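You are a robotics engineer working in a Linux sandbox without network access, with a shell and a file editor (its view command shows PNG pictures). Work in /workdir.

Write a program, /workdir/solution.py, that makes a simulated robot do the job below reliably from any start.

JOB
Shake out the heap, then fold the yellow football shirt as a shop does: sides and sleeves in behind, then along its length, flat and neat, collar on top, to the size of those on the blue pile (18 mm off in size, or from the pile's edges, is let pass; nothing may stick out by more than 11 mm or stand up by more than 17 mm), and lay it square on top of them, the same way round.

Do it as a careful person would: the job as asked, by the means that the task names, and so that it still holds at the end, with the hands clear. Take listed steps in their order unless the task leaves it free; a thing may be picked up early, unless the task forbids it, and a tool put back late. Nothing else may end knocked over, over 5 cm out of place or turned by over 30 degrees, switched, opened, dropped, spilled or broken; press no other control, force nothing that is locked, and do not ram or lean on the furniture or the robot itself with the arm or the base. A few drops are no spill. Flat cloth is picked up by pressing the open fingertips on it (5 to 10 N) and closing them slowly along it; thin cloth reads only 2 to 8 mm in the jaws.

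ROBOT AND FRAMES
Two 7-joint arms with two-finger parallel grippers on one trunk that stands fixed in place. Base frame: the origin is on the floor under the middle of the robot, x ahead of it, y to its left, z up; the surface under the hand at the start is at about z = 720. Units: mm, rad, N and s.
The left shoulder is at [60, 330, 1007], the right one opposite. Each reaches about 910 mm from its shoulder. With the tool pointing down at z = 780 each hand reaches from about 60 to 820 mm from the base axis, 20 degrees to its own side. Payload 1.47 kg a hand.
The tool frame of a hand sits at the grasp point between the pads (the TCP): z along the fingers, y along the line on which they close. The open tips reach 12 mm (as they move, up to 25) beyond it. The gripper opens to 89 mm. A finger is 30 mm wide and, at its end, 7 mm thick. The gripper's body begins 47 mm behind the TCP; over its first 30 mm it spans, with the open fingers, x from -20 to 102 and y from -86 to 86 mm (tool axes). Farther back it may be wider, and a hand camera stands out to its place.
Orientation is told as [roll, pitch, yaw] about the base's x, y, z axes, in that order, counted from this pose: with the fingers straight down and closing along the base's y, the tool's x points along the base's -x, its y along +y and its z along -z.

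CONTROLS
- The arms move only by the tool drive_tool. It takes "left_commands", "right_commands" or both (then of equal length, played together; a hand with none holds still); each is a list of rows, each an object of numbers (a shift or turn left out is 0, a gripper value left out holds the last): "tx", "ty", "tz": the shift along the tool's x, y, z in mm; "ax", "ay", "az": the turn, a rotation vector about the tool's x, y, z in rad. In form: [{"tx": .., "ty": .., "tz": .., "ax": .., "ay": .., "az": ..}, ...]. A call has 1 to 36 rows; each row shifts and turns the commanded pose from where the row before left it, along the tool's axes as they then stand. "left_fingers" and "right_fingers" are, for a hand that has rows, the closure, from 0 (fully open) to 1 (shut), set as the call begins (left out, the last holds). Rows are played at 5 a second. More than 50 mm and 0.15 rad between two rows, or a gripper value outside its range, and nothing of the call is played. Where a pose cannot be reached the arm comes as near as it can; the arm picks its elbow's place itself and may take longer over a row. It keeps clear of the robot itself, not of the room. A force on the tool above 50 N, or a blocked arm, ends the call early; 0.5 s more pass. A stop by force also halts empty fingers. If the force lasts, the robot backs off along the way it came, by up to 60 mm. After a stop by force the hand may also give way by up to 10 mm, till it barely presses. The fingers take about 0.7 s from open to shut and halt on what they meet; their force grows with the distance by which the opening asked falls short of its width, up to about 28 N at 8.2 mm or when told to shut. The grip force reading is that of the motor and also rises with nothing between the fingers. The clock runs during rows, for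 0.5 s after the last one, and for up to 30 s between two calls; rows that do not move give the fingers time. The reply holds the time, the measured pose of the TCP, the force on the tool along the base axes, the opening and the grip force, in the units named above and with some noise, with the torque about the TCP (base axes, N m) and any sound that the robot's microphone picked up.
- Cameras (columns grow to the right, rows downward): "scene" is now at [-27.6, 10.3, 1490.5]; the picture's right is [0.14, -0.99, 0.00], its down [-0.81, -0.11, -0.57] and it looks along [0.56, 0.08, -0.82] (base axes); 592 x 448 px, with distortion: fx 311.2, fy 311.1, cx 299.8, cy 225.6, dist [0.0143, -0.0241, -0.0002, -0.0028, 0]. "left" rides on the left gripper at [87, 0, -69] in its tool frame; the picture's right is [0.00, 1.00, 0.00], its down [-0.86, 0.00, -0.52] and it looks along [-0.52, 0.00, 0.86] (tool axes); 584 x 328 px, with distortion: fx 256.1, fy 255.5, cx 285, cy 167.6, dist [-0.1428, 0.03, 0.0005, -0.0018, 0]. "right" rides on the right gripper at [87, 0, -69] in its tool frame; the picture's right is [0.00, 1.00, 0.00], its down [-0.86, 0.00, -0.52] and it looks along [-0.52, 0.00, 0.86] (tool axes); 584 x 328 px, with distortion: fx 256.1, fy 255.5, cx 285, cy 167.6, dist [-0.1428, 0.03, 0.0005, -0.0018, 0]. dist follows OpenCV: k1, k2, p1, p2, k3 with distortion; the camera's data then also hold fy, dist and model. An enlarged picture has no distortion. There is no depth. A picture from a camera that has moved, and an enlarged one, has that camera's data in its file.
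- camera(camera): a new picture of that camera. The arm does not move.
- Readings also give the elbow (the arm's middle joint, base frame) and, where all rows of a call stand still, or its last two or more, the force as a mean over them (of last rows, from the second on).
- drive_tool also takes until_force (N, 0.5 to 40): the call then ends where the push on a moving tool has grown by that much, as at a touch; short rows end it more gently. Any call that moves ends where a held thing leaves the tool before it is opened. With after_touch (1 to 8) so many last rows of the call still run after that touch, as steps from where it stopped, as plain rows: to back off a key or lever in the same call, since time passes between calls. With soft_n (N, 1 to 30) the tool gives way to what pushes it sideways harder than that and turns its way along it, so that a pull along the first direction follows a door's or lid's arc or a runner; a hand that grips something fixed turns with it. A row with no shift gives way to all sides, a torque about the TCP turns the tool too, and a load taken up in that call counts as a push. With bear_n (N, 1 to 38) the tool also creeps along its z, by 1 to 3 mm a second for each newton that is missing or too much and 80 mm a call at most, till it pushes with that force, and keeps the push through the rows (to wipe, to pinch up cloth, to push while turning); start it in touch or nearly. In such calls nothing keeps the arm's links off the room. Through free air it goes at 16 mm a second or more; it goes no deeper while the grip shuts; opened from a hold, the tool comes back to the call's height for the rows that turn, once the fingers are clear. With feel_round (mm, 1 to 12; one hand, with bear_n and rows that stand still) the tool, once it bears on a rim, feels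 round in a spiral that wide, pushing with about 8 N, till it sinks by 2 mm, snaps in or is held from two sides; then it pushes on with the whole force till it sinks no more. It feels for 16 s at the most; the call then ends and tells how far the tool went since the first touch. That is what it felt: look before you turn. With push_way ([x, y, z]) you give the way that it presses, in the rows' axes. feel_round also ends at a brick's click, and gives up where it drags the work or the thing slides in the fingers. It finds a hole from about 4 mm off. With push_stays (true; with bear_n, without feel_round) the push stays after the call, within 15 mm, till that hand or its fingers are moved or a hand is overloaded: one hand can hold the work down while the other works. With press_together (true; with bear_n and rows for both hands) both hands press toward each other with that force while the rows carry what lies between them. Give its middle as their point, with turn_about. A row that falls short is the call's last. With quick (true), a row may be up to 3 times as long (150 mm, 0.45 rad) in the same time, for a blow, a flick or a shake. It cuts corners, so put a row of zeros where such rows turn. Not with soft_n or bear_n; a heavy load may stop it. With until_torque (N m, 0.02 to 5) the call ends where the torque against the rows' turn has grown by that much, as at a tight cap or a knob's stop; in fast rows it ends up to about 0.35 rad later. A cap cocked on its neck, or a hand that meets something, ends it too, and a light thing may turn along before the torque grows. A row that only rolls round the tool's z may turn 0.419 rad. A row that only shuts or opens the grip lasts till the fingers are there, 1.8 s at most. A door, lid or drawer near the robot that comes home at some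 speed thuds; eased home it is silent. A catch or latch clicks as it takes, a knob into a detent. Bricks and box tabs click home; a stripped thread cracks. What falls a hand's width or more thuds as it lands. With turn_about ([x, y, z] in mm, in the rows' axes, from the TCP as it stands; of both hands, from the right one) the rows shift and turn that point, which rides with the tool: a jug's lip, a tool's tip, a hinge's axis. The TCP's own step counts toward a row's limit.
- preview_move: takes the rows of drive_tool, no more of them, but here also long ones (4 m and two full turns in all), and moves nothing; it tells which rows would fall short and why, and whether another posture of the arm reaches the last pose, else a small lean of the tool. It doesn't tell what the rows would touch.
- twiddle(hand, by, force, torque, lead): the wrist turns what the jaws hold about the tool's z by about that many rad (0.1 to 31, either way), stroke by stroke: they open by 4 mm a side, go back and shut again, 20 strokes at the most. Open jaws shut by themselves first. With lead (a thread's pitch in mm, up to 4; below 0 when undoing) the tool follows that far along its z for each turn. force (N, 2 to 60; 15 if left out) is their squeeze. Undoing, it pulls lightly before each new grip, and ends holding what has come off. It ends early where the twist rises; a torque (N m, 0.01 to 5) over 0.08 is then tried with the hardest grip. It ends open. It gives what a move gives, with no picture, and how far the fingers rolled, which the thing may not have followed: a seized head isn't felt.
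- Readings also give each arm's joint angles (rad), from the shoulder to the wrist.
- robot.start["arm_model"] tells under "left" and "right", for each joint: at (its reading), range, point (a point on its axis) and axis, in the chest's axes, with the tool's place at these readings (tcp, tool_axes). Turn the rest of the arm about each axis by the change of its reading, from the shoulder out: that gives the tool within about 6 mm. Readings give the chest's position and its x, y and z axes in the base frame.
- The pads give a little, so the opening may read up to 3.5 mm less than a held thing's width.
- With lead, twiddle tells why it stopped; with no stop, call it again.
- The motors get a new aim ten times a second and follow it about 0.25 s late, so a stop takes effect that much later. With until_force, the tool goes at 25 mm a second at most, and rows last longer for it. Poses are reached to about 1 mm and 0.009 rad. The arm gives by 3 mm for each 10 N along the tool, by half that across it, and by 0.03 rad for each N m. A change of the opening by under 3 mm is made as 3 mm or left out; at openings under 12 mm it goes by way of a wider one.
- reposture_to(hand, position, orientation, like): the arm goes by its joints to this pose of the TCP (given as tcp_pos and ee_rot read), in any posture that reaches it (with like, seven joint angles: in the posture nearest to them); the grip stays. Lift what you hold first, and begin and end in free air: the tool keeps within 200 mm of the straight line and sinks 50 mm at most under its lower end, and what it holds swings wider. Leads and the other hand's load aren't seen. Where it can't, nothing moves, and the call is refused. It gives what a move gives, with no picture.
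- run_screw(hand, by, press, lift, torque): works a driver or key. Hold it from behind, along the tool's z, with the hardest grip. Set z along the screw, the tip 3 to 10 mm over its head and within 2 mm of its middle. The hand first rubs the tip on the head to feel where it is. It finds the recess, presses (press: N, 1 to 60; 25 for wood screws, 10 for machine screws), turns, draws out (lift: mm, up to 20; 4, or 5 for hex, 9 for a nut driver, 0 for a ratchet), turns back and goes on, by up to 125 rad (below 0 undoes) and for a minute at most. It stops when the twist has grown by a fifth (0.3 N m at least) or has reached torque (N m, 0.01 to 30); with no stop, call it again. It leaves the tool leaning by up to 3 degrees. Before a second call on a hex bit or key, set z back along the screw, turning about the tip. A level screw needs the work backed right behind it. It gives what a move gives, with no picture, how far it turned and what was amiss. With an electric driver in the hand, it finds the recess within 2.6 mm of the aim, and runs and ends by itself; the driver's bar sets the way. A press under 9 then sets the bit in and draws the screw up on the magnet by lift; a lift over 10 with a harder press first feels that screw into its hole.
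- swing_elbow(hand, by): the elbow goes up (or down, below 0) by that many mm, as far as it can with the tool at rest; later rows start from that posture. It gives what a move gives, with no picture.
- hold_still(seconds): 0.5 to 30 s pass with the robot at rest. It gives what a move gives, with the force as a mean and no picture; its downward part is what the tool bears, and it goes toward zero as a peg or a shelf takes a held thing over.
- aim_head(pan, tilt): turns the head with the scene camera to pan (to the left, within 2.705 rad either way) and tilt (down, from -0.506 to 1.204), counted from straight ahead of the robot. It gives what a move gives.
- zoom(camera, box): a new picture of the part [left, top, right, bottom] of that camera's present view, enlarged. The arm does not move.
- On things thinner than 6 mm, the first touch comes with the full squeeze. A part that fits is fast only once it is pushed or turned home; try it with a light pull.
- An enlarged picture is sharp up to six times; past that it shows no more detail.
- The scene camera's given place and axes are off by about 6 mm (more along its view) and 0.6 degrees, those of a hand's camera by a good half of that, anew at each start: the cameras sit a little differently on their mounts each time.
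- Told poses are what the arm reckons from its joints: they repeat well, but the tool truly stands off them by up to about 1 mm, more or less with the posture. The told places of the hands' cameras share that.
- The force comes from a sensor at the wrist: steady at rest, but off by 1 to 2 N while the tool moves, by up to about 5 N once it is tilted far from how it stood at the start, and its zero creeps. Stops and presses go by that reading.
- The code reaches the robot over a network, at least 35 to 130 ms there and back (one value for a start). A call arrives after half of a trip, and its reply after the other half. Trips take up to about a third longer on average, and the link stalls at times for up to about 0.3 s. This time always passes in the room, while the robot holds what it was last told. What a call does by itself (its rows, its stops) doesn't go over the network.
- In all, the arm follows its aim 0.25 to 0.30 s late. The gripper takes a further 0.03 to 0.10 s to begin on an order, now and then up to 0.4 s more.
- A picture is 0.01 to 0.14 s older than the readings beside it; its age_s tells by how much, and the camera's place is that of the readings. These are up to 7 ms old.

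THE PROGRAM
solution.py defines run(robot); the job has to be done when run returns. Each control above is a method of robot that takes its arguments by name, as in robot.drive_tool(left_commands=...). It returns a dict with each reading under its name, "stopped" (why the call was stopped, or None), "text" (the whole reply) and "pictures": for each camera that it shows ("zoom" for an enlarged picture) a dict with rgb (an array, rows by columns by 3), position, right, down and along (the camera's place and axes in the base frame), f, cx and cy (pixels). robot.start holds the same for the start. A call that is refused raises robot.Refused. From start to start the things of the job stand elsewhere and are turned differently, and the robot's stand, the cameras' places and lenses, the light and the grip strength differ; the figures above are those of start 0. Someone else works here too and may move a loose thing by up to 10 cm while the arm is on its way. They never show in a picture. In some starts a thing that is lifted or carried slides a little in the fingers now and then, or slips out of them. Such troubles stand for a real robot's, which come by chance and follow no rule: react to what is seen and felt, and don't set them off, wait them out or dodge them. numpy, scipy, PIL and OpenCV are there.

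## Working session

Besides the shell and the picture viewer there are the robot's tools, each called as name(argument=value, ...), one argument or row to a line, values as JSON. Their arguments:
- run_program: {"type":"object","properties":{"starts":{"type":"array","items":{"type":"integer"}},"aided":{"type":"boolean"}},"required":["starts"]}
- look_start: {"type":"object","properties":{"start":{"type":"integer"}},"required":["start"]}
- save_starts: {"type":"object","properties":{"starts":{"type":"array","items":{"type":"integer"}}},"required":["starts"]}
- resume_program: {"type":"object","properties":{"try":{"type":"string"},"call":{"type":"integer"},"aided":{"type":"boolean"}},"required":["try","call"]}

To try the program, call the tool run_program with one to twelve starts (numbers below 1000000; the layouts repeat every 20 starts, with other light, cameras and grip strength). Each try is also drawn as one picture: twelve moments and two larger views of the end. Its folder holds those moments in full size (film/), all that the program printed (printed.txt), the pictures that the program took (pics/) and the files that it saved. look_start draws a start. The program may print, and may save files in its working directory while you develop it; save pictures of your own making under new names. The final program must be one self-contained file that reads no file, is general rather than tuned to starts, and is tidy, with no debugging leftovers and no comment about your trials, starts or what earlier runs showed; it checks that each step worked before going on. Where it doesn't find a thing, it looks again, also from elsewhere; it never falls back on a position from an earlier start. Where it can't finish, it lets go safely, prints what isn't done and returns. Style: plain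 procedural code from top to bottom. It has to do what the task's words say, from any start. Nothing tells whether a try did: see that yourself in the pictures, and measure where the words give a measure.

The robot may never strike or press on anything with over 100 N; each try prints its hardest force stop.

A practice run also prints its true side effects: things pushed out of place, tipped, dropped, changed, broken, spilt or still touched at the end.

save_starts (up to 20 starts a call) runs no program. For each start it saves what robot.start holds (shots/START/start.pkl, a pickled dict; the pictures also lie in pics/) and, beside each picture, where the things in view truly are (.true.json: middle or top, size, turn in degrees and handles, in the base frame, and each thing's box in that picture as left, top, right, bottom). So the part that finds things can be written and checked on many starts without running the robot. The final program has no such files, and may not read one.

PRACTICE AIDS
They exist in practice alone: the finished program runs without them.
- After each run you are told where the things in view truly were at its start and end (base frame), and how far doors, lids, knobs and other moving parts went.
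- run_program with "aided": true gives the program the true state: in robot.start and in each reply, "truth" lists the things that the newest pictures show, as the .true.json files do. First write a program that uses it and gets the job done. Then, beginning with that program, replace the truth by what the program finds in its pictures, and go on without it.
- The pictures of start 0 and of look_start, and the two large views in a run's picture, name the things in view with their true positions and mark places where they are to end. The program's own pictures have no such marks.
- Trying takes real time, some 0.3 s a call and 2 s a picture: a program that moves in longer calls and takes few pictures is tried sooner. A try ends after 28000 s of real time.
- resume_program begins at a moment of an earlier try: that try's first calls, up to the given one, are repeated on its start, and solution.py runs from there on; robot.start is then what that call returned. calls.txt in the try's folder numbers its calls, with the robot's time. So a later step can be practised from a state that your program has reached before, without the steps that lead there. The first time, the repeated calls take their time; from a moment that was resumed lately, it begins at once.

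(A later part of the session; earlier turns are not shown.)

```bash
cd /workdir/dev; cat a_motion.py
```

```text
"""Shakes out a yellow shirt, folds it as a shop does and lays it on the blue pile."""
import cv2
import numpy as np
from scipy import ndimage
from scipy.spatial.transform import Rotation as Rot

HANDS = ("left", "right")
SIDE = {"left": 1, "right": -1}
SHOULDER = {h: np.array([60.0, 330.0 * SIDE[h], 1007.0]) for h in HANDS}
DOWN = np.diag([-1.0, 1.0, -1.0])
FINGERTIP, HAND_LENGTH = 26.0, 273.0
CAMERA = np.array([87.0, 0.0, -95.0])
FULL_REACH, WRIST_LIMIT = 913.0, -440.0
TABLE, PILE_TOP = 720.0, 761.0
PILE_SIZE = (211.0, 240.0)
# The flat shirt: offset from its middle line, and distance from the hem.
HEM, SLEEVE, COLLAR = (167, 0), (260, 355), (57, 474)
HALF = np.array([(0, 0), HEM, (170, 283), (210, 268), SLEEVE, (152, 424), COLLAR, (0, 457)], float)
OUTLINE = np.vstack([HALF, HALF[-2:0:-1] * [-1, 1]])
# Where each hand waits: fingertip place, yaw, lean and the arm's joint angles.
PARKED = {"left": (np.array([479, 270, 1306]), np.pi, [0, -0.35, 0], [0.2, -0.2, 0, 1.26, -0.08, 1.72, 0.18]),
          "right": (np.array([380, -230, 1060]), -np.pi / 2, [0, 0, 0], [0.3, -0.49, 0, 2.15, 0, 1.47, -1.3])}
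CAMERAS_LEFT = {"left": 1.5 * np.pi, "right": -np.pi / 2}
CAMERAS_INWARD = {"left": np.pi / 2, "right": -np.pi / 2}
S = {}


# ---------------------------------------------------------------- moving

def unit(v):
    v = np.asarray(v, float)
    return v / max(np.linalg.norm(v), 1e-9)


def heading(angle):
    return np.array([np.cos(angle), np.sin(angle)])


def bearing(v):
    return np.arctan2(v[1], v[0])


def across(a):
    return np.array([a[1], -a[0]])


def call(name, **args):
    reply = getattr(S["robot"], name)(**args)
    if "left_tcp_pos" in reply:
        S["last"] = reply
    dbg_call(name, args, reply)  #DBG
    return reply


def tcp(h):
    return np.array(S["last"][h + "_tcp_pos"], float)


def frame(h):
    return Rot.from_euler("xyz", S["last"][h + "_ee_rot"]).as_matrix() @ DOWN


def aim(h):
    """The pose that the hand was last told to take, as far as it is known."""
    p, R = S["aim"].get(h, (tcp(h), frame(h)))
    return (p, R) if np.linalg.norm(p - tcp(h)) < 12 else (tcp(h), frame(h))


def tips(h):
    p, R = aim(h)
    return p + FINGERTIP * R[:, 2]


def tool(yaw, lean=(0, 0, 0)):
    return (Rot.from_rotvec(lean) * Rot.from_euler("z", yaw)).as_matrix() @ DOWN


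def split(R, near):
    """An orientation as a yaw, near the given one, and a lean, which is a rotation vector."""
    hinge = np.cross([0, 0, -1.0], R[:, 2])
    lean = unit(hinge) * np.arctan2(np.linalg.norm(hinge), -R[2, 2])
    yaw = bearing((Rot.from_rotvec(-lean).as_matrix() @ R @ DOWN)[:, 0])
    return near + (yaw - near + np.pi) % (2 * np.pi) - np.pi, lean


def yaw_and_lean(h):
    return split(aim(h)[1], SIDE[h] * (S["last"][h + "_joint angles"][6] + 2.7))


def wrist_toward(way):
    """The lean that moves the wrist that way, by an angle equal to the vector's length."""
    return np.array([-way[1], way[0], 0.0])


def lean_for(h, tip, hinge=None, base=(0, 0, 0)):
    """The least lean (about the hinge, if given) beyond the base with which the fingertips reach the point."""
    over = -SIDE[h] * tip[1]
    crowded = np.clip((440 - tip[0]) / 180, 0, 1) * np.clip((over - 40) / 140, 0, 1)
    out = unit((tip - SHOULDER[h])[:2] - [550 * crowded, 0])
    hinge = across(out) if hinge is None else hinge * (1 if hinge @ across(out) >= 0 else -1)
    wanted = crowded * np.clip((over - 70) / 420, 0, 0.8) * (hinge @ across(out))
    angles = np.arange(-30, 75) * 0.02
    leans = np.outer(angles, [*hinge, 0]) + base
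    z = Rot.from_rotvec(leans).apply([0, 0, -1.0])
    wrist = tip - HAND_LENGTH * z - SHOULDER[h]
    along = (wrist * z).sum(1)
    reach = np.hypot(along, np.linalg.norm(wrist - along[:, None] * z, axis=1) - 76)
    return leans[np.argmin(np.maximum(np.abs(reach - 407) - 222, 0) + 10 * np.abs(angles - wanted))]


def play(paths, fingers=None, **options):
    """Drives the hands along equally long lists of poses, one row for each pose."""
    for i in range(0, len(next(iter(paths.values()))), 36):
        args = {h + "_fingers": float(closure) for h, closure in (fingers or {}).items()}
        for h, path in paths.items():
            p, R = aim(h)
            args[h + "_commands"] = []
            for q, Q in path[i:i + 36]:
                row = (*(R.T @ (q - p)), *Rot.from_matrix(R.T @ Q).as_rotvec())
                args[h + "_commands"].append(dict(zip(("tx", "ty", "tz", "ax", "ay", "az"), map(float, row))))
                p, R = q, Q
        reply = call("drive_tool", **args, **options)
        arrived = not reply["stopped"]
        for h, path in paths.items():
            S["aim"][h] = path[i:i + 36][-1]
            arrived = arrived and ("bear_n" in options or np.linalg.norm(tcp(h) - S["aim"][h][0]) < 35)
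            if reply["stopped"] or "bear_n" in options or "out of reach" in reply["text"]:
                del S["aim"][h]
        if not arrived:
            return False
    return True


def move(*legs, step=45.0, fingers=None, **options):
    """Each leg maps a hand to (fingertip place, yaw, lean). With no yaw it is kept; with no lean it suits the reach."""
    quick = step > 45
    now = {h: (tips(h), *yaw_and_lean(h)) for leg in legs for h in leg}
    paths = {h: [] for h in now}
    for leg in legs:
        goal, rows = dict(now), 1
        for h, given in leg.items():
            p, yaw, lean = (*given, None, None)[:3]
            p = np.array(p, float)
            goal[h] = (p, now[h][1] if yaw is None else yaw, lean_for(h, p) if lean is None else np.array(lean, float))
            shift, turn, tilt = (np.linalg.norm(b - a) for a, b in zip(now[h], goal[h]))
            rows = max(rows, int(np.ceil(max(shift / step, (turn + tilt) / (0.3 if quick else 0.13)) - 1e-6)))
        for h in now:
            for k in range(1, rows + 1):
                p, yaw, lean = (a + (b - a) * k / rows for a, b in zip(now[h], goal[h]))
                R = tool(yaw, lean)
                paths[h].append((p - FINGERTIP * R[:, 2], R))
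        now = goal
    return play(paths, fingers, **({"quick": True} if quick else {}), **options)


def stay(hands, rows=1, fingers=None, **options):
    return play({h: [aim(h)] * rows for h in hands}, fingers, **options)


def shifted(hands, shift):
    return {h: (tips(h) + shift,) for h in hands}


def pair(middle, z, width, angle, yaws=CAMERAS_LEFT):
    """Both hands on a level line; at angle 0 it runs along y, and the hands turn with it.

    Hands that are close together lean apart, and both lean away from the wall."""
    outward = {h: SIDE[h] * heading(angle + np.pi / 2) for h in HANDS}
    places = {h: np.array([*(middle + width / 2 * outward[h]), z]) for h in HANDS}
    ways = {h: max(190 - width, 0) / 400 * outward[h] for h in HANDS}
    off_wall = [0, max((WRIST_LIMIT - places["right"][1]) / HAND_LENGTH - ways["right"][1], 0)]
    return {h: (places[h], yaws[h] + angle, lean_for(h, places[h], base=wrist_toward(ways[h] + off_wall))) for h in HANDS}


def jaw_yaw(way, near):
    """The yaw nearest to the given one at which the jaws close along that way."""
    return near + (bearing(way) - near) % np.pi - np.pi / 2


def holds(hands):
    return all(1.0 < S["last"][h + "_opening"] < 25 for h in hands)


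def pinch(spots, closure=0.62, z=TABLE, tilt=(0, 0)):
    """Presses the open fingertips on the cloth at each hand's (place, yaw), shuts them along it and tries the hold.

    A tilt moves the wrists that way, so that the finger on that side stands lower."""
    middle = np.mean([p for p, _ in spots.values()], 0)

    def above(height):
        goals = {}
        for h, (p, yaw) in spots.items():
            apart = max(95 - np.linalg.norm(p - middle), 0) / 200 * unit(p - middle)
            lean = lean_for(h, np.array([*p, z + height]), heading(yaw + np.pi / 2), wrist_toward(apart + tilt))
            goals[h] = ([*p, z + height + 20 * np.sin(np.linalg.norm(lean))], yaw, lean)
        return goals

    if move(above(140), above(60), step=110, fingers={h: closure for h in spots}) and move(above(9), step=26):
        stay(spots, 4, bear_n=6)
        stay(spots, 2, {h: 1 for h in spots}, bear_n=6)
        log('shut', [S["last"][h + "_opening"] for h in spots], [tips(h) for h in spots], [above(9)[h][2] for h in spots])  #DBG
        if holds(spots) and move({h: (tips(h) + [0, 0, 22], *above(9)[h][1:]) for h in spots}) and holds(spots):
            return True
    log('MISSED', [S["last"][h + "_opening"] for h in spots])  #DBG
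    release(spots, closure)
    return False


def release(hands, closure=0.62):
    stay(hands, 1, {h: closure for h in hands})
    move({h: (tips(h) - 90 * aim(h)[1][:, 2], None, yaw_and_lean(h)[1]) for h in hands})


def put_down():
    """Lowers whatever the hands still hold onto the table, and lets go of it."""
    log('PUT DOWN', [S["last"][h + "_opening"] for h in HANDS], [tips(h) for h in HANDS])  #DBG
    if any(holds([h]) and tips(h)[2] > 860 for h in HANDS):
        yaws = {h: yaw_and_lean(h)[0] for h in HANDS}
        width = np.clip(np.linalg.norm(tips("left") - tips("right")), 180, 300)
        over, down = (pair([470, 200], z, width, 0, yaws) for z in (1200, 800))
        move({h: ([*(0.8 * tips(h) + 0.2 * over[h][0])[:2], max(tips(h)[2], 1200)],) for h in HANDS}, over, down)
    release(HANDS)


def park():
    """Takes the hands up and out of the way, with the elbows upright; from there the left camera sees the table."""
    if any(tips(h)[2] < 835 for h in HANDS):
        move({h: ([*tips(h)[:2], max(tips(h)[2], 840)], *yaw_and_lean(h)) for h in HANDS})
    for h in sorted(HANDS, key=lambda h: SIDE[h] * tips(h)[1]):
        place, yaw, lean, joints = PARKED[h]
        R = tool(yaw, lean)
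        pose = {"position": list(place - FINGERTIP * R[:, 2]), "orientation": list(Rot.from_matrix(R @ DOWN).as_euler("xyz"))}
        for _ in range(2):
            try:
                call("reposture_to", hand=h, like=joints, **pose)
                S["aim"].pop(h, None)
                break
            except S["robot"].Refused as why:
                log('REFUSED', why)  #DBG
                move({h: ((tips(h) + place) / 2, yaw)}, step=110)
        else:
            move({h: (place, yaw, lean)}, step=110)


def pull():
    """How hard the cloth draws the two hands toward each other."""
    force = np.subtract(S["last"]["right_ft_force"], S["last"]["left_ft_force"])
    return force @ unit(tips("left") - tips("right"))
```

```bash
cd /workdir/dev; cat b_vision.py
```

```text
# ---------------------------------------------------------------- seeing

CELL = 2.0
GRID = np.array([900.0, 720.0]) - CELL * np.stack(np.mgrid[:400, :680], -1)
ON_TABLE = (GRID[..., 0] > 150) & (GRID[..., 0] < 772) & (GRID[..., 1] > -580) & (GRID[..., 1] < 645)


def project(pic, points):
    d = np.asarray(points, float) - pic["position"]
    z = np.maximum(d @ pic["along"], 1.0)
    x, y = np.clip(d @ pic["right"] / z, -2, 2), np.clip(d @ pic["down"] / z, -2, 2)
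    if pic.get("dist") is not None:
        k1, k2, p1, p2, k3 = pic["dist"]
        r2 = x * x + y * y
        k = 1 + r2 * (k1 + r2 * (k2 + r2 * k3))
        x, y = x * k + 2 * p1 * x * y + p2 * (r2 + 2 * x * x), y * k + p1 * (r2 + 2 * y * y) + 2 * p2 * x * y
    return np.stack([pic["f"] * x + pic["cx"], pic.get("fy", pic["f"]) * y + pic["cy"]], -1)


def sample(pic, points):
    """The picture's colours at an array of points in the room; black where it doesn't show them."""
    uv = project(pic, points).astype(np.float32)
    return cv2.remap(cv2.GaussianBlur(pic["rgb"].astype(np.float32), (0, 0), 0.7), uv[..., 0], uv[..., 1], cv2.INTER_LINEAR)


def top_view(pic, z):
    return sample(pic, np.dstack([GRID, np.full(GRID.shape[:2], z)]))


def colours(pic, view):
    """Masks of the yellow and the blue in a view, judged against the colour of the table."""
    table = top_view(pic, TABLE)[ON_TABLE]
    table = table[table[:, 0] > 0]
    grey = table[(table[:, 2] > 0.6 * table[:, 0]) & (table[:, 2] < 1.3 * table[:, 0])]
    r, g, b = np.moveaxis(view / (np.median(grey, 0) if len(grey) else 150), -1, 0)
    return (b < 0.31 * (r + g)) & (g > 0.6 * r) & (r > 0.12), (b > 0.65 * (r + g)) & (b > 0.15)


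def disc(radius):
    return cv2.getStructuringElement(cv2.MORPH_ELLIPSE, (2 * int(radius / CELL) + 1,) * 2)


def morph(mask, operation, radius):
    return cv2.morphologyEx(mask.astype(np.uint8), operation, disc(radius)) > 0


def largest(mask):
    labels, count = ndimage.label(mask)
    return labels == 1 + np.argmax(np.bincount(labels.ravel())[1:]) if count else mask


def hull(mask):
    out = np.zeros(mask.shape, np.uint8)
    if mask.any():
        cv2.fillConvexPoly(out, cv2.convexHull(cv2.findNonZero(mask.astype(np.uint8))), 1)
    return out > 0


def shirt_in(yellow, blue):
    """Masks of the shirt and of the blue number on its front."""
    cloth = largest(morph(yellow, cv2.MORPH_OPEN, 2))
    pile = morph(morph(blue, cv2.MORPH_OPEN, 18), cv2.MORPH_DILATE, 14)
    number = morph(blue & ~pile & hull(cloth), cv2.MORPH_OPEN, 2)
    whole = cloth | morph(cloth | number, cv2.MORPH_CLOSE, 4) & morph(number, cv2.MORPH_DILATE, 6)
    return ndimage.binary_fill_holes(whole), number


def picture(h, box=None):
    """A picture by a hand's camera, enlarged if a box is given, with the camera's known error taken out."""
    pic = call("zoom", camera=h, box=box)["pictures"]["zoom"] if box else call("camera", camera=h)["pictures"][h]
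    return {**pic, "position": np.subtract(pic["position"], [*S["error"].get(h, (0, 0)), 0])}


def look(close=False, z=TABLE + 4):
    """Looks down on the table with the left hand's camera; gives the masks of the shirt and its number."""
    park()
    stay(["left"], 2, {"left": 0})
    pic = picture("left", [120, 10, 470, 260] if close else None)
    yellow, blue = colours(pic, top_view(pic, z))
    dbg_look(pic, z, shirt_in(yellow & ON_TABLE, blue)[0])  #DBG
    return shirt_in(yellow & ON_TABLE, blue)


def look_down(h, place, turn=0.0, box=None):
    """A picture from straight above a place."""
    yaw, lean = SIDE[h] * np.pi + turn, wrist_toward(-0.4 * heading(turn))
    camera = [place[0], max(place[1], -410), 1320 if h == "left" else 1200]
    move({h: (camera - tool(yaw, lean) @ CAMERA, yaw, lean)}, step=120, fingers={h: 0})
    stay([h], 2)
    return picture(h, box)


def shirt_mask(pic, z=TABLE):
    yellow, blue = colours(pic, top_view(pic, z))
    return shirt_in(yellow & ON_TABLE, blue)[0]


def pile_mask(pic):
    return largest(morph(colours(pic, top_view(pic, PILE_TOP - 4))[1] & ON_TABLE, cv2.MORPH_OPEN, 6))


def calibrate(h, place, mask_of):
    """Finds by how much a hand's camera misplaces things: that error turns with the camera, while the thing stays."""
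    S["error"][h] = (0, 0)
    for _ in range(2):
        turned, straight = (GRID[mask_of(look_down(h, place, turn))] for turn in (-np.pi / 2, 0))
        if 0.9 * len(turned) < len(straight) < 1.1 * len(turned):
            shift = straight.mean(0) - turned.mean(0)
            log('calibrate', h, (shift + across(shift)) / 2, len(turned), len(straight))  #DBG
            if np.linalg.norm(shift) < 30:
                S["error"][h] = (shift + across(shift)) / 2
                return


def area(mask):
    return mask.sum() * CELL ** 2


def extreme(P, way):
    reach = P @ unit(way)
    return P[reach > reach.max() - 2.5].mean(0)


def inward(P, corner):
    return unit(P[np.linalg.norm(P - corner, axis=1) < 45].mean(0) - corner)


def bluntness(mask):
    """On the outline, the share of the neighbourhood that is cloth; it is small at a sharp corner."""
    filled = cv2.filter2D(mask.astype(np.float32), -1, disc(40) / np.float32(disc(40).sum()))
    return np.where(mask & ~ndimage.binary_erosion(mask), filled, np.inf)


def far_corner(mask, origin):
    """A point of the outline that is both far from the origin and sharp."""
    return GRID.reshape(-1, 2)[np.argmax(np.linalg.norm(GRID - origin, axis=2) - 250 * bluntness(mask))]


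def sharp_corners(mask):
    blunt = bluntness(mask)
    return list(GRID[(blunt == ndimage.minimum_filter(blunt, 41)) & (blunt < 0.38)])


def spot(pose, u, v):
    """A pose is (origin, direction of the collar); u runs across the shirt and v along it."""
    return pose[0] + u * across(pose[1]) + v * pose[1]


def local(pose, P):
    return (P - pose[0]) @ across(pose[1]), (P - pose[0]) @ pose[1]


def sides(pose, P, spans):
    """The least and the greatest offset of the cloth at each distance from the hem."""
    u, v = local(pose, P)
    rows = [u[np.abs(v - s) < 3] for s in spans]
    return np.array([(r.min() - 0.5, r.max() + 0.5) if len(r) else (0, 0) for r in rows])


def body_pose(P, a, length=200):
    """Middle of the hem and direction of the collar, from the straight sides of the body."""
    spans = np.arange(40, length + 1, 10)
    for _ in range(4):
        pose = (across(a) * np.median(P @ across(a)) + a * np.percentile(P @ a, 1), a)
        edges = sides(pose, P, spans)
        odd = np.ptp(edges, axis=1) - np.median(np.ptp(edges, axis=1))
        slope, shift = np.polyfit(spans, edges.mean(1), 1, w=1 / (1 + (odd / 6) ** 2))
        pose = (spot(pose, shift, 0), unit(a + slope * across(a)))
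        a = pose[1]
    u, v = local(pose, P)
    hem = np.median([v[np.abs(u - s) < 3].min(initial=99) for s in range(-80, 81, 10)]) - 0.5
    return spot(pose, 0, hem), a


def neck(pose, P):
    """Offset of the collar's middle, and the distance of its top from the hem."""
    Q = np.column_stack(local(pose, P))
    halves = [Q[np.abs(Q[:, 0] - side * 60) < 45] for side in (1, -1)]
    return np.mean([extreme(half, [0, 1]) if len(half) else (0, 0) for half in halves], 0) + [0, 1.5]


def top_edge(pose, P, offset):
    u, v = local(pose, P)
    return v[np.abs(u - offset) < 3].max(initial=0)


def misfit(mask, pose):
    """The greatest half width of a patch that lies in the mask or in the flat shirt's outline, but not in both."""
    flat = np.zeros(mask.shape, np.uint8)
    corners = (GRID[0, 0] - [spot(pose, u, v) for u, v in OUTLINE]) / CELL
    cv2.fillPoly(flat, [np.round(corners[:, ::-1]).astype(np.int32)], 1)
    return CELL * ndimage.distance_transform_edt(mask != (flat > 0)).max()


def folded_corners(mask, ends):
    """Fits the shirt's outline, folded over the line between the two ends, to the mask.

    Gives the places of the corners that are at these ends, and of those that lie free."""
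    line, cell = (ends["right"], unit(ends["left"] - ends["right"])), 7
    span = np.linalg.norm(ends["left"] - ends["right"])

    def cells(u, v):
        return np.round(np.stack([v, u], -1) / cell).astype(np.int32) + 20

    u, v = local(line, GRID[mask])
    seen = np.zeros((110, 130), bool)
    seen[tuple(np.clip(cells(-u, v), 0, [129, 109]).T[::-1])] = True
    rim = np.vstack([np.linspace(a, b, int(np.linalg.norm(b - a) / 40) + 1, endpoint=False)
                     for a, b in zip(OUTLINE, np.roll(OUTLINE, -1, 0))])
    fits = []
    for a, b in ((a, b) for a in rim[rim[:, 0] >= 0] for b in rim if abs(np.linalg.norm(b - a) - span) < 45):
        u, v = local((a, unit(b - a)), OUTLINE)
        shape = np.zeros(seen.shape, np.uint8)
        for side in (1, -1):
            cv2.fillPoly(shape, [cells(side * u, v)], 1)
        shape[:20] = 0
        shift = np.clip(np.round(np.argwhere(seen).mean(0) - np.argwhere(shape).mean(0)), -4, 4).astype(int)
        moved = np.roll(shape > 0, shift, (0, 1))
        fits.append(((moved & seen).sum() / (moved | seen).sum(), a, b, shift * cell, shape))
    held, free = {}, {}
    log('fit', max([fit[0] for fit in fits] + [0]), span)  #DBG
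    if not fits or max(fit[0] for fit in fits) < 0.78:
        return held, free
    a, b, shift, shape = max(fits, key=lambda fit: fit[0])[1:]
    for name, corner, way in (("sleeve", SLEEVE, (1, 0.25)), ("hem", HEM, (1, -1))):
        for side in (1, -1):
            p = np.multiply(corner, [side, 1])
            (u, u2), (v, v2) = local((a, unit(b - a)), np.array([p, p + 30 * unit(way) * [side, 1]]))
            place, ahead = (spot(line, -abs(i) - shift[0], j + shift[1]) for i, j in ((u, v), (u2, v2)))
            near = GRID[mask][np.linalg.norm(GRID[mask] - place, axis=1) < 70]
            if min(np.linalg.norm(p - a), np.linalg.norm(p - b)) < 70:
                held[name, side] = ends["right" if np.linalg.norm(p - a) < 70 else "left"]
            elif len(near) and not shape[tuple(cells(abs(u2), v2)[::-1])]:
                free[name, side] = extreme(near, ahead - place)
    return held, free


def fit_box(P, a):
    """Middle, direction and size of the rectangle round the points, with the direction near a."""
    turn = np.radians(cv2.minAreaRect(P.astype(np.float32))[2])
    a = heading(bearing(a) + (turn - bearing(a) + np.pi / 4) % (np.pi / 2) - np.pi / 4)
    u, v = local((np.zeros(2), a), P)
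    middle = spot((np.zeros(2), a), (u.min() + u.max()) / 2, (v.min() + v.max()) / 2)
    return (middle, a), np.ptp(u) + 1, np.ptp(v) + 1


def find_pile():
    """Middle and direction of the blue pile, as seen from straight above it, or None."""
    for place in ([520, -290], [620, -400], [400, -200]):
        for _ in range(4):
            mask = pile_mask(look_down("right", place))
            if area(mask) < 8000:
                break
            pile, *size = fit_box(GRID[mask], heading(0))
            log('pile', pile, size)  #DBG
            if np.abs(np.subtract(size, PILE_SIZE)).max() < 30 and np.linalg.norm(pile[0] - place) < 60:
                if "right" in S["error"]:
                    return pile
                calibrate("right", pile[0], pile_mask)
            place = pile[0]
    return None


def heights(pics, pile):
    """Heights over the inner part of the pile: at the right one, the cloth's grain is the same in all pictures."""
    places = spot(pile, *np.mgrid[-88:89, -100:91][..., None])
    levels, match = np.arange(PILE_TOP - 6, PILE_TOP + 80, 1.5), []
    for z in levels:
        grains = []
        for pic in pics:
            grain = np.log(sample(pic, np.dstack([places, np.full(places.shape[:2], z)]))[..., :2].sum(-1) + 8)
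            grain -= cv2.GaussianBlur(grain, (0, 0), 3)
            grains.append(grain / np.sqrt(cv2.GaussianBlur(grain ** 2, (0, 0), 4) + 1e-6))
        match.append(cv2.GaussianBlur(np.sum(grains, 0) ** 2 - np.square(grains).sum(0), (0, 0), 6))
    return ndimage.median_filter(levels[np.argmax(match, 0)], 9)
```

```bash
cd /workdir/dev; cat c_spread.py
```

```text
# ---------------------------------------------------------------- shaking out

HANG = np.array([485.0, 160.0])


def shake(hands):
    up, down = shifted(hands, [0, 0, 0]), shifted(hands, [0, 0, -95])
    return move(down, down, up, up, down, down, up, step=100) and holds(hands)


def draw_out(P, corner, depth):
    """Lifts the shirt by one corner, shakes it and lays it out to the left."""
    way = inward(P, corner)
    dbg_mark([corner])  #DBG
    if not pinch({"left": (corner + depth * way, jaw_yaw(way, 2.7))}):
        return False
    done = move(shifted(["left"], [0, 0, 140]), {"left": ([450, 110, 1230], np.pi)}, {"left": ([450, 90, 1390],)}, step=110)
    done = done and holds(["left"]) and shake(["left"])
    done = move({"left": ([450, 90, 1310],)}, {"left": ([450, 560, 765],)}, step=65) and done and holds(["left"])
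    release(["left"], 0.45)
    return done


def by_side(a, b):
    return dict(zip(HANDS, sorted((a, b), key=lambda p: -p[1])))


def within_reach(ends):
    apart = ends["left"] - ends["right"]
    return (np.linalg.norm(apart) > 260 and apart[1] > 60
            and all(np.linalg.norm(p - SHOULDER[h][:2]) < 760 for h, p in ends.items()))


def corner_grips(P, ends, depth):
    """Places and yaws at which the jaws close across the corner that each hand is to take."""
    grips = {}
    for h, corner in ends.items():
        way = inward(P, corner)
        turn = (bearing(way) + SIDE[h] * np.pi / 2 + np.pi) % (2 * np.pi) - np.pi
        most = bearing(corner - SHOULDER[h][:2]) + (5.6 if h == "left" else -0.6)
        grips[h] = (corner + depth * way, min(CAMERAS_LEFT[h] + np.clip(turn, -2, 2), most))
    return grips


def hang_up():
    """Lifts the pinched shirt, spreads it till it is taut and shakes it; gives the hands' distance, or 0."""
    width = min(np.linalg.norm(tips("left") - tips("right")) - 20, 470)
    if not (move(shifted(HANDS, [0, 0, 100]), pair(HANG, 1170, width, 0), step=80) and holds(HANDS)):
        return 0
    slack = pull()
    while pull() - slack < 4 and width < 564:
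        width = min(width + (8 if pull() - slack > 2.5 else 20), 564)
        if not (move(pair(HANG, 1170, width, 0)) and holds(HANDS)):
            return 0
    log('taut', width, pull() - slack)  #DBG
    width -= 14
    return width if move(pair(HANG, 1170, width, 0)) and shake(HANDS) else 0


def lay_away(width):
    """Lays the hanging shirt down, drawing it away from the robot."""
    path = ((300, 1110), (300, 1060), (620, 790), (680, 740))
    return move(*(pair([x, 240], z, width - 6, 0) for x, z in path), step=60) and holds(HANDS)


def crosswise(y, height, width):
    return pair([HANG[0], y], TABLE + height, width, -np.pi / 2)


def lay_crosswise(width):
    """Turns the shirt that hangs by its sleeves and lays it down to the left; the way back opens out the collar."""
    turn = [pair(HANG - [0, 245 * k], 1170 - 55 * k, width, -np.pi / 2 * k) for k in (0.25, 0.5, 0.75, 1)]
    path = ((200, 170), (235, 150), (219, 115), (207, 70), (205, 12))
    return (move(*turn, step=40) and stay(HANDS, 4) and holds(HANDS)
            and move(*(crosswise(y, height, width) for y, height in path), step=35) and holds(HANDS))


def pull_shoulders(P, pose, depth):
    """Draws the shoulders away from the hem, which pulls out the ridge between the sleeves."""
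    angle, offset = bearing(pose[1]) - np.pi, np.clip(87 + (neck(pose, P)[1] - 310) / 2, 87, 102)
    spots = {h: (spot(pose, SIDE[h] * offset, top_edge(pose, P, SIDE[h] * offset) - depth), CAMERAS_LEFT[h] + angle) for h in HANDS}
    dbg_mark([s[0] for s in spots.values()])  #DBG
    if pinch(spots, 0.7, tilt=0.08 * pose[1]):
        end = np.clip(pose[0][1], -45, -15) + 446 - 0.53 * (offset - 87)
        move(*(crosswise(end - short, height, 2 * offset + 4) for short, height in ((51, 45), (16, 25), (0, 8))), step=18)
        release(HANDS, 0.7)


def next_corners(mask):
    """In a shirt that was laid away from the robot: both sleeve tips if they are sure, and single corners, best first."""
    P = GRID[mask]
    far_edge = P[P[:, 0] > min(620, P[:, 0].max() - 60)]
    ends = {h: extreme(far_edge, [0.4, SIDE[h]]) for h in HANDS}
    held, free = folded_corners(mask, ends)
    log('held', list(held), 'free', list(free))  #DBG
    held_tips, free_tips = ([p for (name, _), p in found.items() if name == "sleeve"] for found in (held, free))
    sure = len(held) == len(held_tips + free_tips) == 2 and len(held_tips) and ends["left"][1] - ends["right"][1] > 500
    middle = (ends["left"] + ends["right"]) / 2
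    others = [p for p in sharp_corners(mask) if min(np.linalg.norm(p - end) for end in ends.values()) > 80]
    corners = (sorted(free_tips, key=lambda p: p[0]) + sorted(held_tips, key=lambda p: -abs(p[1] - P[:, 1].mean()))[:1]
               + sorted(others, key=lambda p: abs(p[1] - middle[1])) + [ends["right"]])
    return by_side(*held_tips, *free_tips) if sure else None, corners


def fetch():
    """Looks for the shirt on the right of the table and brings it back to the middle; tells whether it was seen."""
    for view in ([500, -280], [600, -400]):
        mask = shirt_mask(look_down("right", view), PILE_TOP)
        if area(mask) > 5000:
            break
    else:
        return False
    place = GRID[np.unravel_index(np.argmax(ndimage.distance_transform_edt(mask)), mask.shape)]
    move({"right": ([*place, 860], -np.pi)}, step=110, fingers={"right": 0.4})
    move({"right": ([*place, TABLE],)}, until_force=3)
    if pinch({"right": (place, -np.pi)}, 0.4, tips("right")[2]):
        move({"right": ([*place, 1250],)}, {"right": ([450, 100, 1250],)}, {"right": ([450, 130, 800],)}, step=70)
        release(["right"], 0.4)
    return True


def shake_out():
    """Turns the heap into a flat shirt, front down and collar to the left; tells whether that came off.

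    Hanging by its lowest point twice brings far corners to the ends. Hanging by these shows the sleeve tips,
    and hanging by the sleeve tips lets the shirt be laid out."""
    state, rounds, misses, pulls = "heap", 0, 0, 0
    state = S.pop('state', state)  #DBG
    for _ in range(60):
        mask, number = look(state == "crosswise")
        if area(mask) < 5000 or GRID[mask][:, 1].mean() < -110:
            if not fetch():
                return False
            state = "heap"
            continue
        if "left" not in S["error"]:
            calibrate("left", GRID[mask].mean(0), shirt_mask)
            continue
        P, depth, ends = GRID[mask], (13, 20, 9)[misses % 3], None
        log('state', state, 'area', area(mask), 'number', area(number))  #DBG
        corner = far_corner(mask, P[len(P) * misses // 7 % len(P)] if misses > 1 else P.mean(0))
        if state in ("lifted", "drawn") and misses < 2:
            corner = far_corner(mask, extreme(P, [0, 1]))
            ends = by_side(far_corner(mask, corner), corner) if state == "drawn" else None
        elif state == "away" and misses < 3:
            ends, corners = next_corners(mask)
            corner = corners[(0, 0, 1, 0, 2)[rounds % 5] % len(corners)]
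        elif state == "crosswise" and misses < 3:
            pose = body_pose(P, heading(np.pi / 2))
            body, top = np.ptp(sides(pose, P, range(40, 141, 20)), axis=1), neck(pose, P)[1]
            sleeves = [np.sum(side * local(pose, P)[0] > 178) * CELL ** 2 for side in (1, -1)]
            log('crosswise', 0, pose, body, neck(pose, P), 'misfit', misfit(mask, pose), sleeves)  #DBG
            face_down = area(number) < 300
            if face_down and pose[1][1] > 0.96 and np.abs(body - 2 * HEM[0]).max() < 35:
                if misfit(mask, pose) < 20 and min(sleeves) > 4000:
                    return True
                if pulls < 3 and min(top_edge(pose, P, u) for u in (150, -150)) + 22 < top < 345 - pose[0][1]:
                    pull_shoulders(P, pose, (11, 15, 8)[pulls])
                    pulls += 1
                    continue
            far = 1 if face_down else -1
            ends = {"left": extreme(P, [far, 0.2]), "right": extreme(P, [-far, -1.5])}
            corner = ends["left"]
        if ends is None or not within_reach(ends):
            if draw_out(P, corner, depth):
                state, rounds, misses = "lifted" if state == "heap" else "drawn", rounds + (state == "away"), 0
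            else:
                state, misses = "heap", misses + 1
            continue
        dbg_mark(ends.values())  #DBG
        if not pinch(corner_grips(P, ends, depth)):
            misses += 1
            continue
        width, misses, pulls = hang_up(), 0, 0
        by_sleeves = state == "away" and width > 505
        if width and (lay_crosswise(width) if by_sleeves else lay_away(width)):
            state, rounds = "crosswise" if by_sleeves else "away", rounds + (state == "away" and not by_sleeves)
            release(HANDS)
        else:
            state = "heap"
            put_down()
    return False
```

```bash
cd /workdir/dev; cat d_fold.py; echo ------; cat dbg.py; echo -----; cat e58.py v.py; echo ----; cat lim.py; cat ov.sh
```

```text
# ---------------------------------------------------------------- folding

def arc(start, end, height, lift):
    """Points on the way of a corner that is folded over, ending at that height above the table."""
    for angle in np.linspace(0, np.pi, 9)[1:]:
        rise = max(lift * np.linalg.norm(end - start) / 2, 30) * np.sin(angle) + height * angle / np.pi
        yield start + (end - start) * (1 - np.cos(angle)) / 2, TABLE + max(rise, 14)


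def fold_side(side):
    """Folds the far (1) or the near (-1) side in, with its sleeve, so that the strip narrows a little toward the hem.

    The near sleeve is too close to the shoulder for an upright hand; it is taken at a slant, by its upper edge."""
    slant, lift, height, drift = (0.0, 0.8, 16, 2) if side > 0 else (1.0, 0.6, 30, -10)
    into = np.array([-side * np.cos(slant), -np.sin(slant)])
    for extra in (0, 6, -3):
        P = GRID[look(True, TABLE + 5)[0]]
        pose = body_pose(P, heading(np.pi / 2))
        if side > 0:
            at_hem, at_sleeve = 95, 0.8 * neck(pose, P)[0] + 106
        else:
            far = sides(pose, P, [30, 60, 340, 380])[:, 1]
            at_hem, at_sleeve = far[:2].mean() - 192, (far[2:].mean() + neck(pose, P)[0]) / 2 - 176
        tip = local(pose, extreme(P, side * across(pose[1]) + 0.2 * pose[1]))
        grip = tip + (10 + extra) * into
        edge = sides(pose, P, [15, 20, 25])[:, (side + 1) // 2].mean()
        log('fold', side, 'tip', tip, 'edge', edge, 'line', at_hem, at_sleeve, 'neck', neck(pose, P))  #DBG
        yaws = {h: CAMERAS_INWARD[h] + bearing(pose[1]) - np.pi / 2 for h in HANDS}
        if pinch({"left": (spot(pose, *grip), yaws["left"] - slant),
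                  "right": (spot(pose, edge - side * (9 + extra), 18), yaws["right"])}, 0.7):
            u, v = grip + 10 * into
            sleeve = arc(tips("left")[:2], spot(pose, 2 * at_sleeve - u, v + drift), height, lift)
            hem = arc(tips("right")[:2], spot(pose, 2 * at_hem - edge + side * (26 + extra), 21), 14, 0.85)
            turns = yaws["left"] + slant * np.linspace(-1, 1, 9)[1:]
            legs = ({"left": ([*p, y], yaw), "right": ([*q, z],)} for (p, y), (q, z), yaw in zip(sleeve, hem, turns))
            done = move(*legs, step=25) and holds(HANDS)
            if done and side < 0:
                # The leading finger brushes the sleeve out flat as the jaws open.
                ahead = np.array([*heading(turns[-1] - np.pi / 2), 0])
                move(shifted(["left"], 14 * ahead), step=5, fingers={"left": 0.7})
                move(shifted(["left"], 38 * ahead - [0, 0, 10]), step=12)
            release(HANDS, 0.7)
            return done
    return False


def fold_half():
    """Folds the hem up to the collar."""
    for extra in (0, 6, -3):
        P = GRID[look(True, TABLE + 8)[0]]
        pose = body_pose(P, heading(np.pi / 2), 410)
        log('strip', sides(pose, P, np.arange(20, 460, 40)).T, neck(pose, P))  #DBG
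        hem = sides(pose, P, [15, 20, 25]).mean(0)
        width, angle = max(np.ptp(hem) - 44, 140), bearing(pose[1]) - np.pi
        start = spot(pose, hem.mean(), 13 + extra)
        if pinch(on_table(pair(start, TABLE, width, angle)), 0.6, tilt=-0.1 * pose[1]):
            end = spot(pose, sides(pose, P, [380, 400]).mean(), neck(pose, P)[1] - 23 - extra)
            done = move(*(pair(p, z, width + 6, angle) for p, z in arc(start, end, 26, 0.85)), step=30) and holds(HANDS)
            release(HANDS, 0.6)
            return done
    return False


def on_table(goals):
    return {h: (goal[0][:2], goal[1]) for h, goal in goals.items()}


def lay_on_pile(pile, fussy):
    """Lifts the packet by its fold and lays it on the pile, drawing it toward the robot so that the collar comes up.

    On a far pile the left hand has to lie over; it grips farther out and makes up for the push that this gives."""
    stretch = np.linalg.norm(spot(pile, -70, 138) - SHOULDER["left"][:2])
    width, aside = 140 + np.clip(stretch - FULL_REACH, 0, 18), -np.clip((stretch - 820) / 15, 0, 7)
    for extra in (0, 6, -3):
        pose, *size = fit_box(GRID[look(True, TABLE + 14)[0]], heading(np.pi / 2))
        log('packet', pose, size)  #DBG
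        if np.abs(np.subtract(size, PILE_SIZE) + [4, -6]).max() > (18 if fussy else 60):
            return False
        start, end = bearing(pose[1]) - np.pi, bearing(pile[1])
        fold = spot(pose, 0, 22 + extra - size[1] / 2)
        if pinch(on_table(pair(fold, TABLE, width, start)), 0.42, tilt=-0.1 * pose[1]):
            break
    else:
        return False

    def along_pile(v):
        out = spot(pile, aside - width / 2, v) - SHOULDER["left"][:2]
        return spot(pile, aside, v) - unit(out) * max(np.linalg.norm(out) - FULL_REACH, 0)

    def over_pile(*points):
        return [pair(along_pile(v), PILE_TOP + height, width, end) for v, height in points]

    rise = [pair(fold + v * pose[1], z, width, start) for v, z in ((10, 780), (40, 860), (90, 940), (120, 1030))]
    here, there = fold + 120 * pose[1], along_pile(138)
    carry = [pair(here + (there - here) * k ** 2, 1030, width, start + (end - start) * k) for k in np.linspace(0, 1, 7)[1:]]
    lower = over_pile((138, 213), (94, 196), (44, 168), (1, 131), (-33, 86), (-54, 44), (-61, 19))
    for legs in (rise, carry, lower):
        if not (move(*legs, step=28) and holds(HANDS)):
            put_down()
            return False
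        if legs is carry: dbg_closeup('hang', [*there, 850], 450, -0.3)  #DBG
    # As the jaws open, the far fingers draw the pinched lip out flat.
    move(*over_pile((-73, 19)), step=5, fingers={h: 0.7 for h in HANDS})
    move(*over_pile((-95, 25), (-101, 85)), step=15)
    for v in (-92, 15):
        move(*over_pile((v, 85), (v, 80), (v, 27)), step=28, fingers={h: 1 for h in HANDS})
        stay(HANDS, 2, bear_n=8)
        move(*over_pile((v, 85)))
    return True


def faults_on_pile(pile):
    """What is amiss with the shirt on the pile, as seen from above."""
    park()
    pic = look_down("right", pile[0])
    yellow, blue = colours(pic, top_view(pic, PILE_TOP + 14))
    mask = largest(morph(yellow & ON_TABLE, cv2.MORPH_OPEN, 2))
    if area(mask) < 0.5 * np.prod(PILE_SIZE):
        return ["the shirt doesn't lie on the pile"]
    u, v = local(pile, GRID[mask])
    beyond = np.array([u.max(), -u.min(), v.max(), -v.min()]) - np.repeat(PILE_SIZE, 2) / 2
    bulge = np.abs(sides(pile, GRID[mask], range(-90, 70, 10)))
    strays = np.abs(local(pile, GRID[morph(blue & ON_TABLE, cv2.MORPH_OPEN, 4)])).T - np.divide(PILE_SIZE, 2)
    box = [110, 32, 460, 228]
    surface = heights([picture("right", box), look_down("right", pile[0] + [0, 80], box=box)], pile)
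    log('on pile', beyond, 'bulge', bulge.max(0) - np.median(bulge, 0), 'strays', strays.max(initial=-99), 'up', np.median(surface), np.percentile(surface, 99) - np.median(surface))  #DBG
    checks = {"its edges aren't those of the pile": np.abs(beyond).max() > 15 or strays.max(initial=0) > 25,
              "it isn't of the pile's size": np.abs(beyond[::2] + beyond[1::2]).max() > 15,
              "a part of it sticks out": (bulge.max(0) - np.median(bulge, 0)).max() > 11,
              "a part of it stands up": np.percentile(surface, 99) - np.median(surface) > 16,
              "its collar isn't on top": area(blue & morph(hull(mask), cv2.MORPH_ERODE, 35)) > 200}
    return [fault for fault, found in checks.items() if found]


def run(robot):
    S.update(robot=robot, last=robot.start, aim={}, error={})
    dbg_begin()  #DBG
    for attempt in range(4):
        try:
            faults = ["the shirt isn't shaken out, folded or laid on the pile"]
            if not shake_out():
                break
            faults = ["the shirt isn't folded or laid on the pile"]
            if not (fold_side(1) and fold_side(-1) and fold_half()):
                continue
            park()
            pile = find_pile()
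            if pile is None:
                faults = ["the blue pile wasn't found, so the folded shirt lies on the table"]
                break
            faults = ["the shirt isn't laid on the pile"]
            if lay_on_pile(pile, attempt < 3):
                faults = faults_on_pile(pile)
                log('faults', faults); dbg_end(pile)  #DBG
                if S.get('once'): break  #DBG
                if not faults:
                    break
        except robot.Refused as why:
            print("A move was refused:", why)
            put_down()
    park()
    print("Not done: " + "; ".join(faults) if faults else "The shirt lies folded on the pile.")
------
import time, json, pickle
from PIL import Image
T0 = time.time()
LOG = open('log.txt', 'w')
def log(*a):
    import re
    with np.printoptions(precision=2, suppress=True, linewidth=200):
        s = ' '.join(str(x) for x in a).replace('np.float64', '').replace('array', '')
    print(re.sub(r'(\.\d\d\d)\d+', r'\1', s), file=LOG, flush=True)
def dbg_call(name, args, r):
    S['n'] = S.get('n', 0) + 1
    if 'left_tcp_pos' not in r:
        log('  #%d' % S['n'], name, args)
    else:
        a = {k: (len(v) if 'commands' in k else v) for k, v in args.items()}
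        log('  #%d t=%.1f r=%.0f' % (S['n'], r['time'], time.time() - T0), name, a, 'STOP ' + r['stopped'][:150] if r['stopped'] else '')
        for h in HANDS:
            if h + '_commands' in args or args.get('hand') == h:
                log('       ', h[0], r[h + '_tcp_pos'], r[h + '_ee_rot'], 'F', r[h + '_ft_force'], 'o', r[h + '_opening'], 'q', r[h + '_joint angles'], 'e', r[h + '_elbow'])
        extra = [l for l in r['text'].split('\n') if not l.startswith(('time', 'left_', 'right_', 'chest', 'head', 'stops so', 'left joints', 'right joints', 'taken', 'stopped'))]
        if extra: log('        TEXT', S['n'], extra)
        if 'out of reach' in r['text'] or 'blocked' in (r['stopped'] or ''): S['bad'] = S.get('bad', 0) + 1
        if S.get('bad', 0) > 8: raise RuntimeError('too many')
        if r['time'] - S.setdefault('t0', r['time']) > S.get('limit', 1e9): raise RuntimeError('time')
    if name in ('camera', 'zoom'):
        S.pop('truth', None)
        for t in r.get('truth', []) or []:
            if 'yellow' in t['name']:
                S['truth'] = t
                log('        truth', t['own_corners'], 'neck', t['neck'], 'open', t['lies_open'], 'top', t['top_z'])
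            elif 'blue' in t['name'] and t['centre'][2] > 745: S['blue'] = t
def dbg_begin():
    if 'left_tcp_pos' not in S['last']: call('hold_still', seconds=0.5)
X1, X0, Y1, Y0 = 820, 150, 660, -240
def dbg_px(p): return (int(round(Y1 - p[1])), int(round(X1 - p[0])))
def dbg_look(pic, z, mask):
    S['k'] = S.get('k', 0) + 1
    X, Y = np.meshgrid(np.arange(X1, X0, -1.0), np.arange(Y1, Y0, -1.0), indexing='ij')
    uv = project(pic, np.dstack([X, Y, np.full_like(X, z)])).astype(np.float32)
    im = cv2.remap(pic['rgb'], uv[..., 0], uv[..., 1], cv2.INTER_CUBIC)
    im = np.clip(im * (190.0 / max(20, np.median(im[100:600].max(2)))), 0, 255).astype(np.uint8)
    Image.fromarray(top_view(pic, z).astype(np.uint8)).save('v%02d.png' % S['k'])
    np.savez_compressed('k%02d.npz' % S['k'], mask=mask)
    for x in range(200, X1, 100):
        cv2.putText(im, str(x), (2, X1 - x + 4), 0, 0.4, (255, 0, 0), 1)
        for y in range(-200, Y1, 100):
            cv2.drawMarker(im, dbg_px((x, y)), (255, 0, 0), cv2.MARKER_CROSS, 5, 1); cv2.putText(im, str(y), (Y1 - y - 10, X1 - X0 - 3), 0, 0.4, (255, 0, 0), 1)
    for p in GRID[mask & ~ndimage.binary_erosion(mask)][::3]: cv2.circle(im, dbg_px(p), 0, (0, 160, 0), -1)
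    if 'truth' in S:
        for nm, p in zip('hhssn', S['truth']['own_corners'] + [S['truth']['neck']]):
            cv2.circle(im, dbg_px(p), 3, (0, 255, 255), -1); cv2.putText(im, nm, dbg_px(p), 0, 0.9, (0, 255, 255), 2)
    S['im'] = im
    Image.fromarray(im).save('m%02d.png' % S['k'])
    log('look', S['k'], 'call', S['n'], 't', S['last']['time'])
def dbg_mark(pts):
    if 'im' not in S: return
    for p in pts: cv2.drawMarker(S['im'], dbg_px(p), (255, 0, 255), cv2.MARKER_TILTED_CROSS, 16, 2)
    Image.fromarray(S['im']).save('m%02d.png' % S['k'])
def dbg_closeup(tag, target, size, pan=None, cam='scene'):
    if pan is not None: call('aim_head', pan=pan, tilt=0.9)
    pic = call('camera', camera=cam)['pictures'][cam]
    u, v = project(pic, np.array(target, float)); d = (np.array(target) - pic['position']) @ pic['along']
    H, W = pic['rgb'].shape[:2]
    w = min(size * pic['f'] / d / 2, W / 2); hh = w * H / W
    u = np.clip(u, w, W - w); v = np.clip(v, hh, H - hh)
    z = picture(cam, [int(u - w), int(v - hh), int(u + w), int(v + hh)])
    Image.fromarray(z['rgb']).save('c_%s.png' % tag)
    return z
def dbg_end(pile):
    c = pile[0]; pics = []
    pics.append(dbg_closeup('top', [*c, 780], 560, None, 'right'))
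    for d in ((0, 0), (50, -50)):
        look_down("right", c + d)
        pics.append(dbg_closeup('top2', [*c, 780], 560, None, 'right'))
    pics = [pics[1], pics[0], pics[2]]
    pickle.dump((pile, S.get('blue'), S.get('truth'), pics), open('end%s.pkl' % S.get('tag', ''), 'wb'))
-----
def run(robot):
    S.update(robot=robot, last=robot.start, aim={}, error={"left": (1.8, 1.0)})
    dbg_begin()
    P = GRID[look(True)[0]]
    pose = body_pose(P, heading(np.pi / 2))
    for k, v in enumerate(VS):
        angle, offset = bearing(pose[1]) - np.pi, v.get('u', 94)
        p = spot(pose, offset, top_edge(pose, P, offset) - v.get('depth', 11)); yaw = CAMERAS_LEFT['left'] + angle + v.get('yaw', 0)
        lean = wrist_toward(v.get('tilt', 0.08) * pose[1] + v.get('side', 0) * across(pose[1])); c = v.get('c', 0.7); n = v.get('n', 6)
        move({"left": ([*p, 860], yaw, lean)}, {"left": ([*p, 780], yaw, lean)}, step=110, fingers={"left": c})
        move({"left": ([*p, 729], yaw, lean)}, step=26)
        stay(["left"], 4, bear_n=n)
        Image.fromarray(picture("left", [185, 170, 385, 300])['rgb']).save('p%d_a.png' % k)
        for cl in v.get('steps', [1]): stay(["left"], 2, {"left": cl}, bear_n=n)
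        o1 = S['last']['left_opening']
        Image.fromarray(picture("left", [185, 170, 385, 300])['rgb']).save('p%d_b.png' % k)
        move(shifted(["left"], [0, 0, 22]))
        log('VARIANT', v, o1, S['last']['left_opening'])
        Image.fromarray(picture("left", [185, 170, 385, 300])['rgb']).save('p%d_c.png' % k)
        if S['last']['left_opening'] > 1: break
        release(["left"], c)
    raise SystemError('experiment')
VS=[{}, {'n':9}, {'steps':[0.77,0.84,0.91,1]}, {'tilt':-0.08}, {'yaw':-1.2,'tilt':0,'depth':10}]
----
S['limit'] = 880
_run, _end = run, dbg_end
def dbg_end(pile):
    S['tag'] = str(S.get('ends', '')); S['ends'] = (S.get('ends') or 0) + 1
    _end(pile)
def run(robot):
    _run(robot)
    S['limit'] = 1e9
    log('FETCH TEST')
    log('fetch', fetch()); look()
    pic = look_down([500, -280]); Image.fromarray(pic['rgb']).save('after_fetch.png'); log('blue', S.get('blue'))
    park()
#!/bin/bash
for d in /workdir/runs/$1*; do echo "== $(basename $d)"; grep -E '^(look|state|taut|crosswise|MISSED|PUT|fold|packet|faults|on pile|REFUSED|shut)|TEXT|STOP' $d/log.txt | python3 -c "
import sys,re
out=''
for l in sys.stdin:
    w=l.split(); n=re.findall(r'-?\d+\.?\d*',l)
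    if w[0]=='look': out+=' |%s@%d '%(w[1],float(w[5]))
    elif w[0]=='state': out+=w[1][:4]+('^' if w[1]=='crosswise' and float(w[5])>=300 else '')
    elif w[0]=='taut': out+=' T%d'%float(w[1])
    elif w[0]=='crosswise':
        g=re.search(r'\[ *(-?[\d.]+) +([\d.]+) *\] misfit ([\d.]+)',l).groups(); out+='(hem%d top%d mis%d)'%(float(n[2]),float(g[1]),float(g[2]))
    elif w[0]=='MISSED': out+=' MISS'+','.join(n)
    elif w[0]=='shut': pass
    elif w[0]=='fold': out+='fold'+w[1]
    elif w[0]=='packet': out+='packet %dx%d'%(float(n[-2]),float(n[-1]))
    elif w[0]=='TEXT': out+=' TEXT#'+w[1]
    elif 'STOP' in l: out+=' STOP'+w[0]
    else: out+=' '+l.strip()[:90]
print(out)
"; done
```

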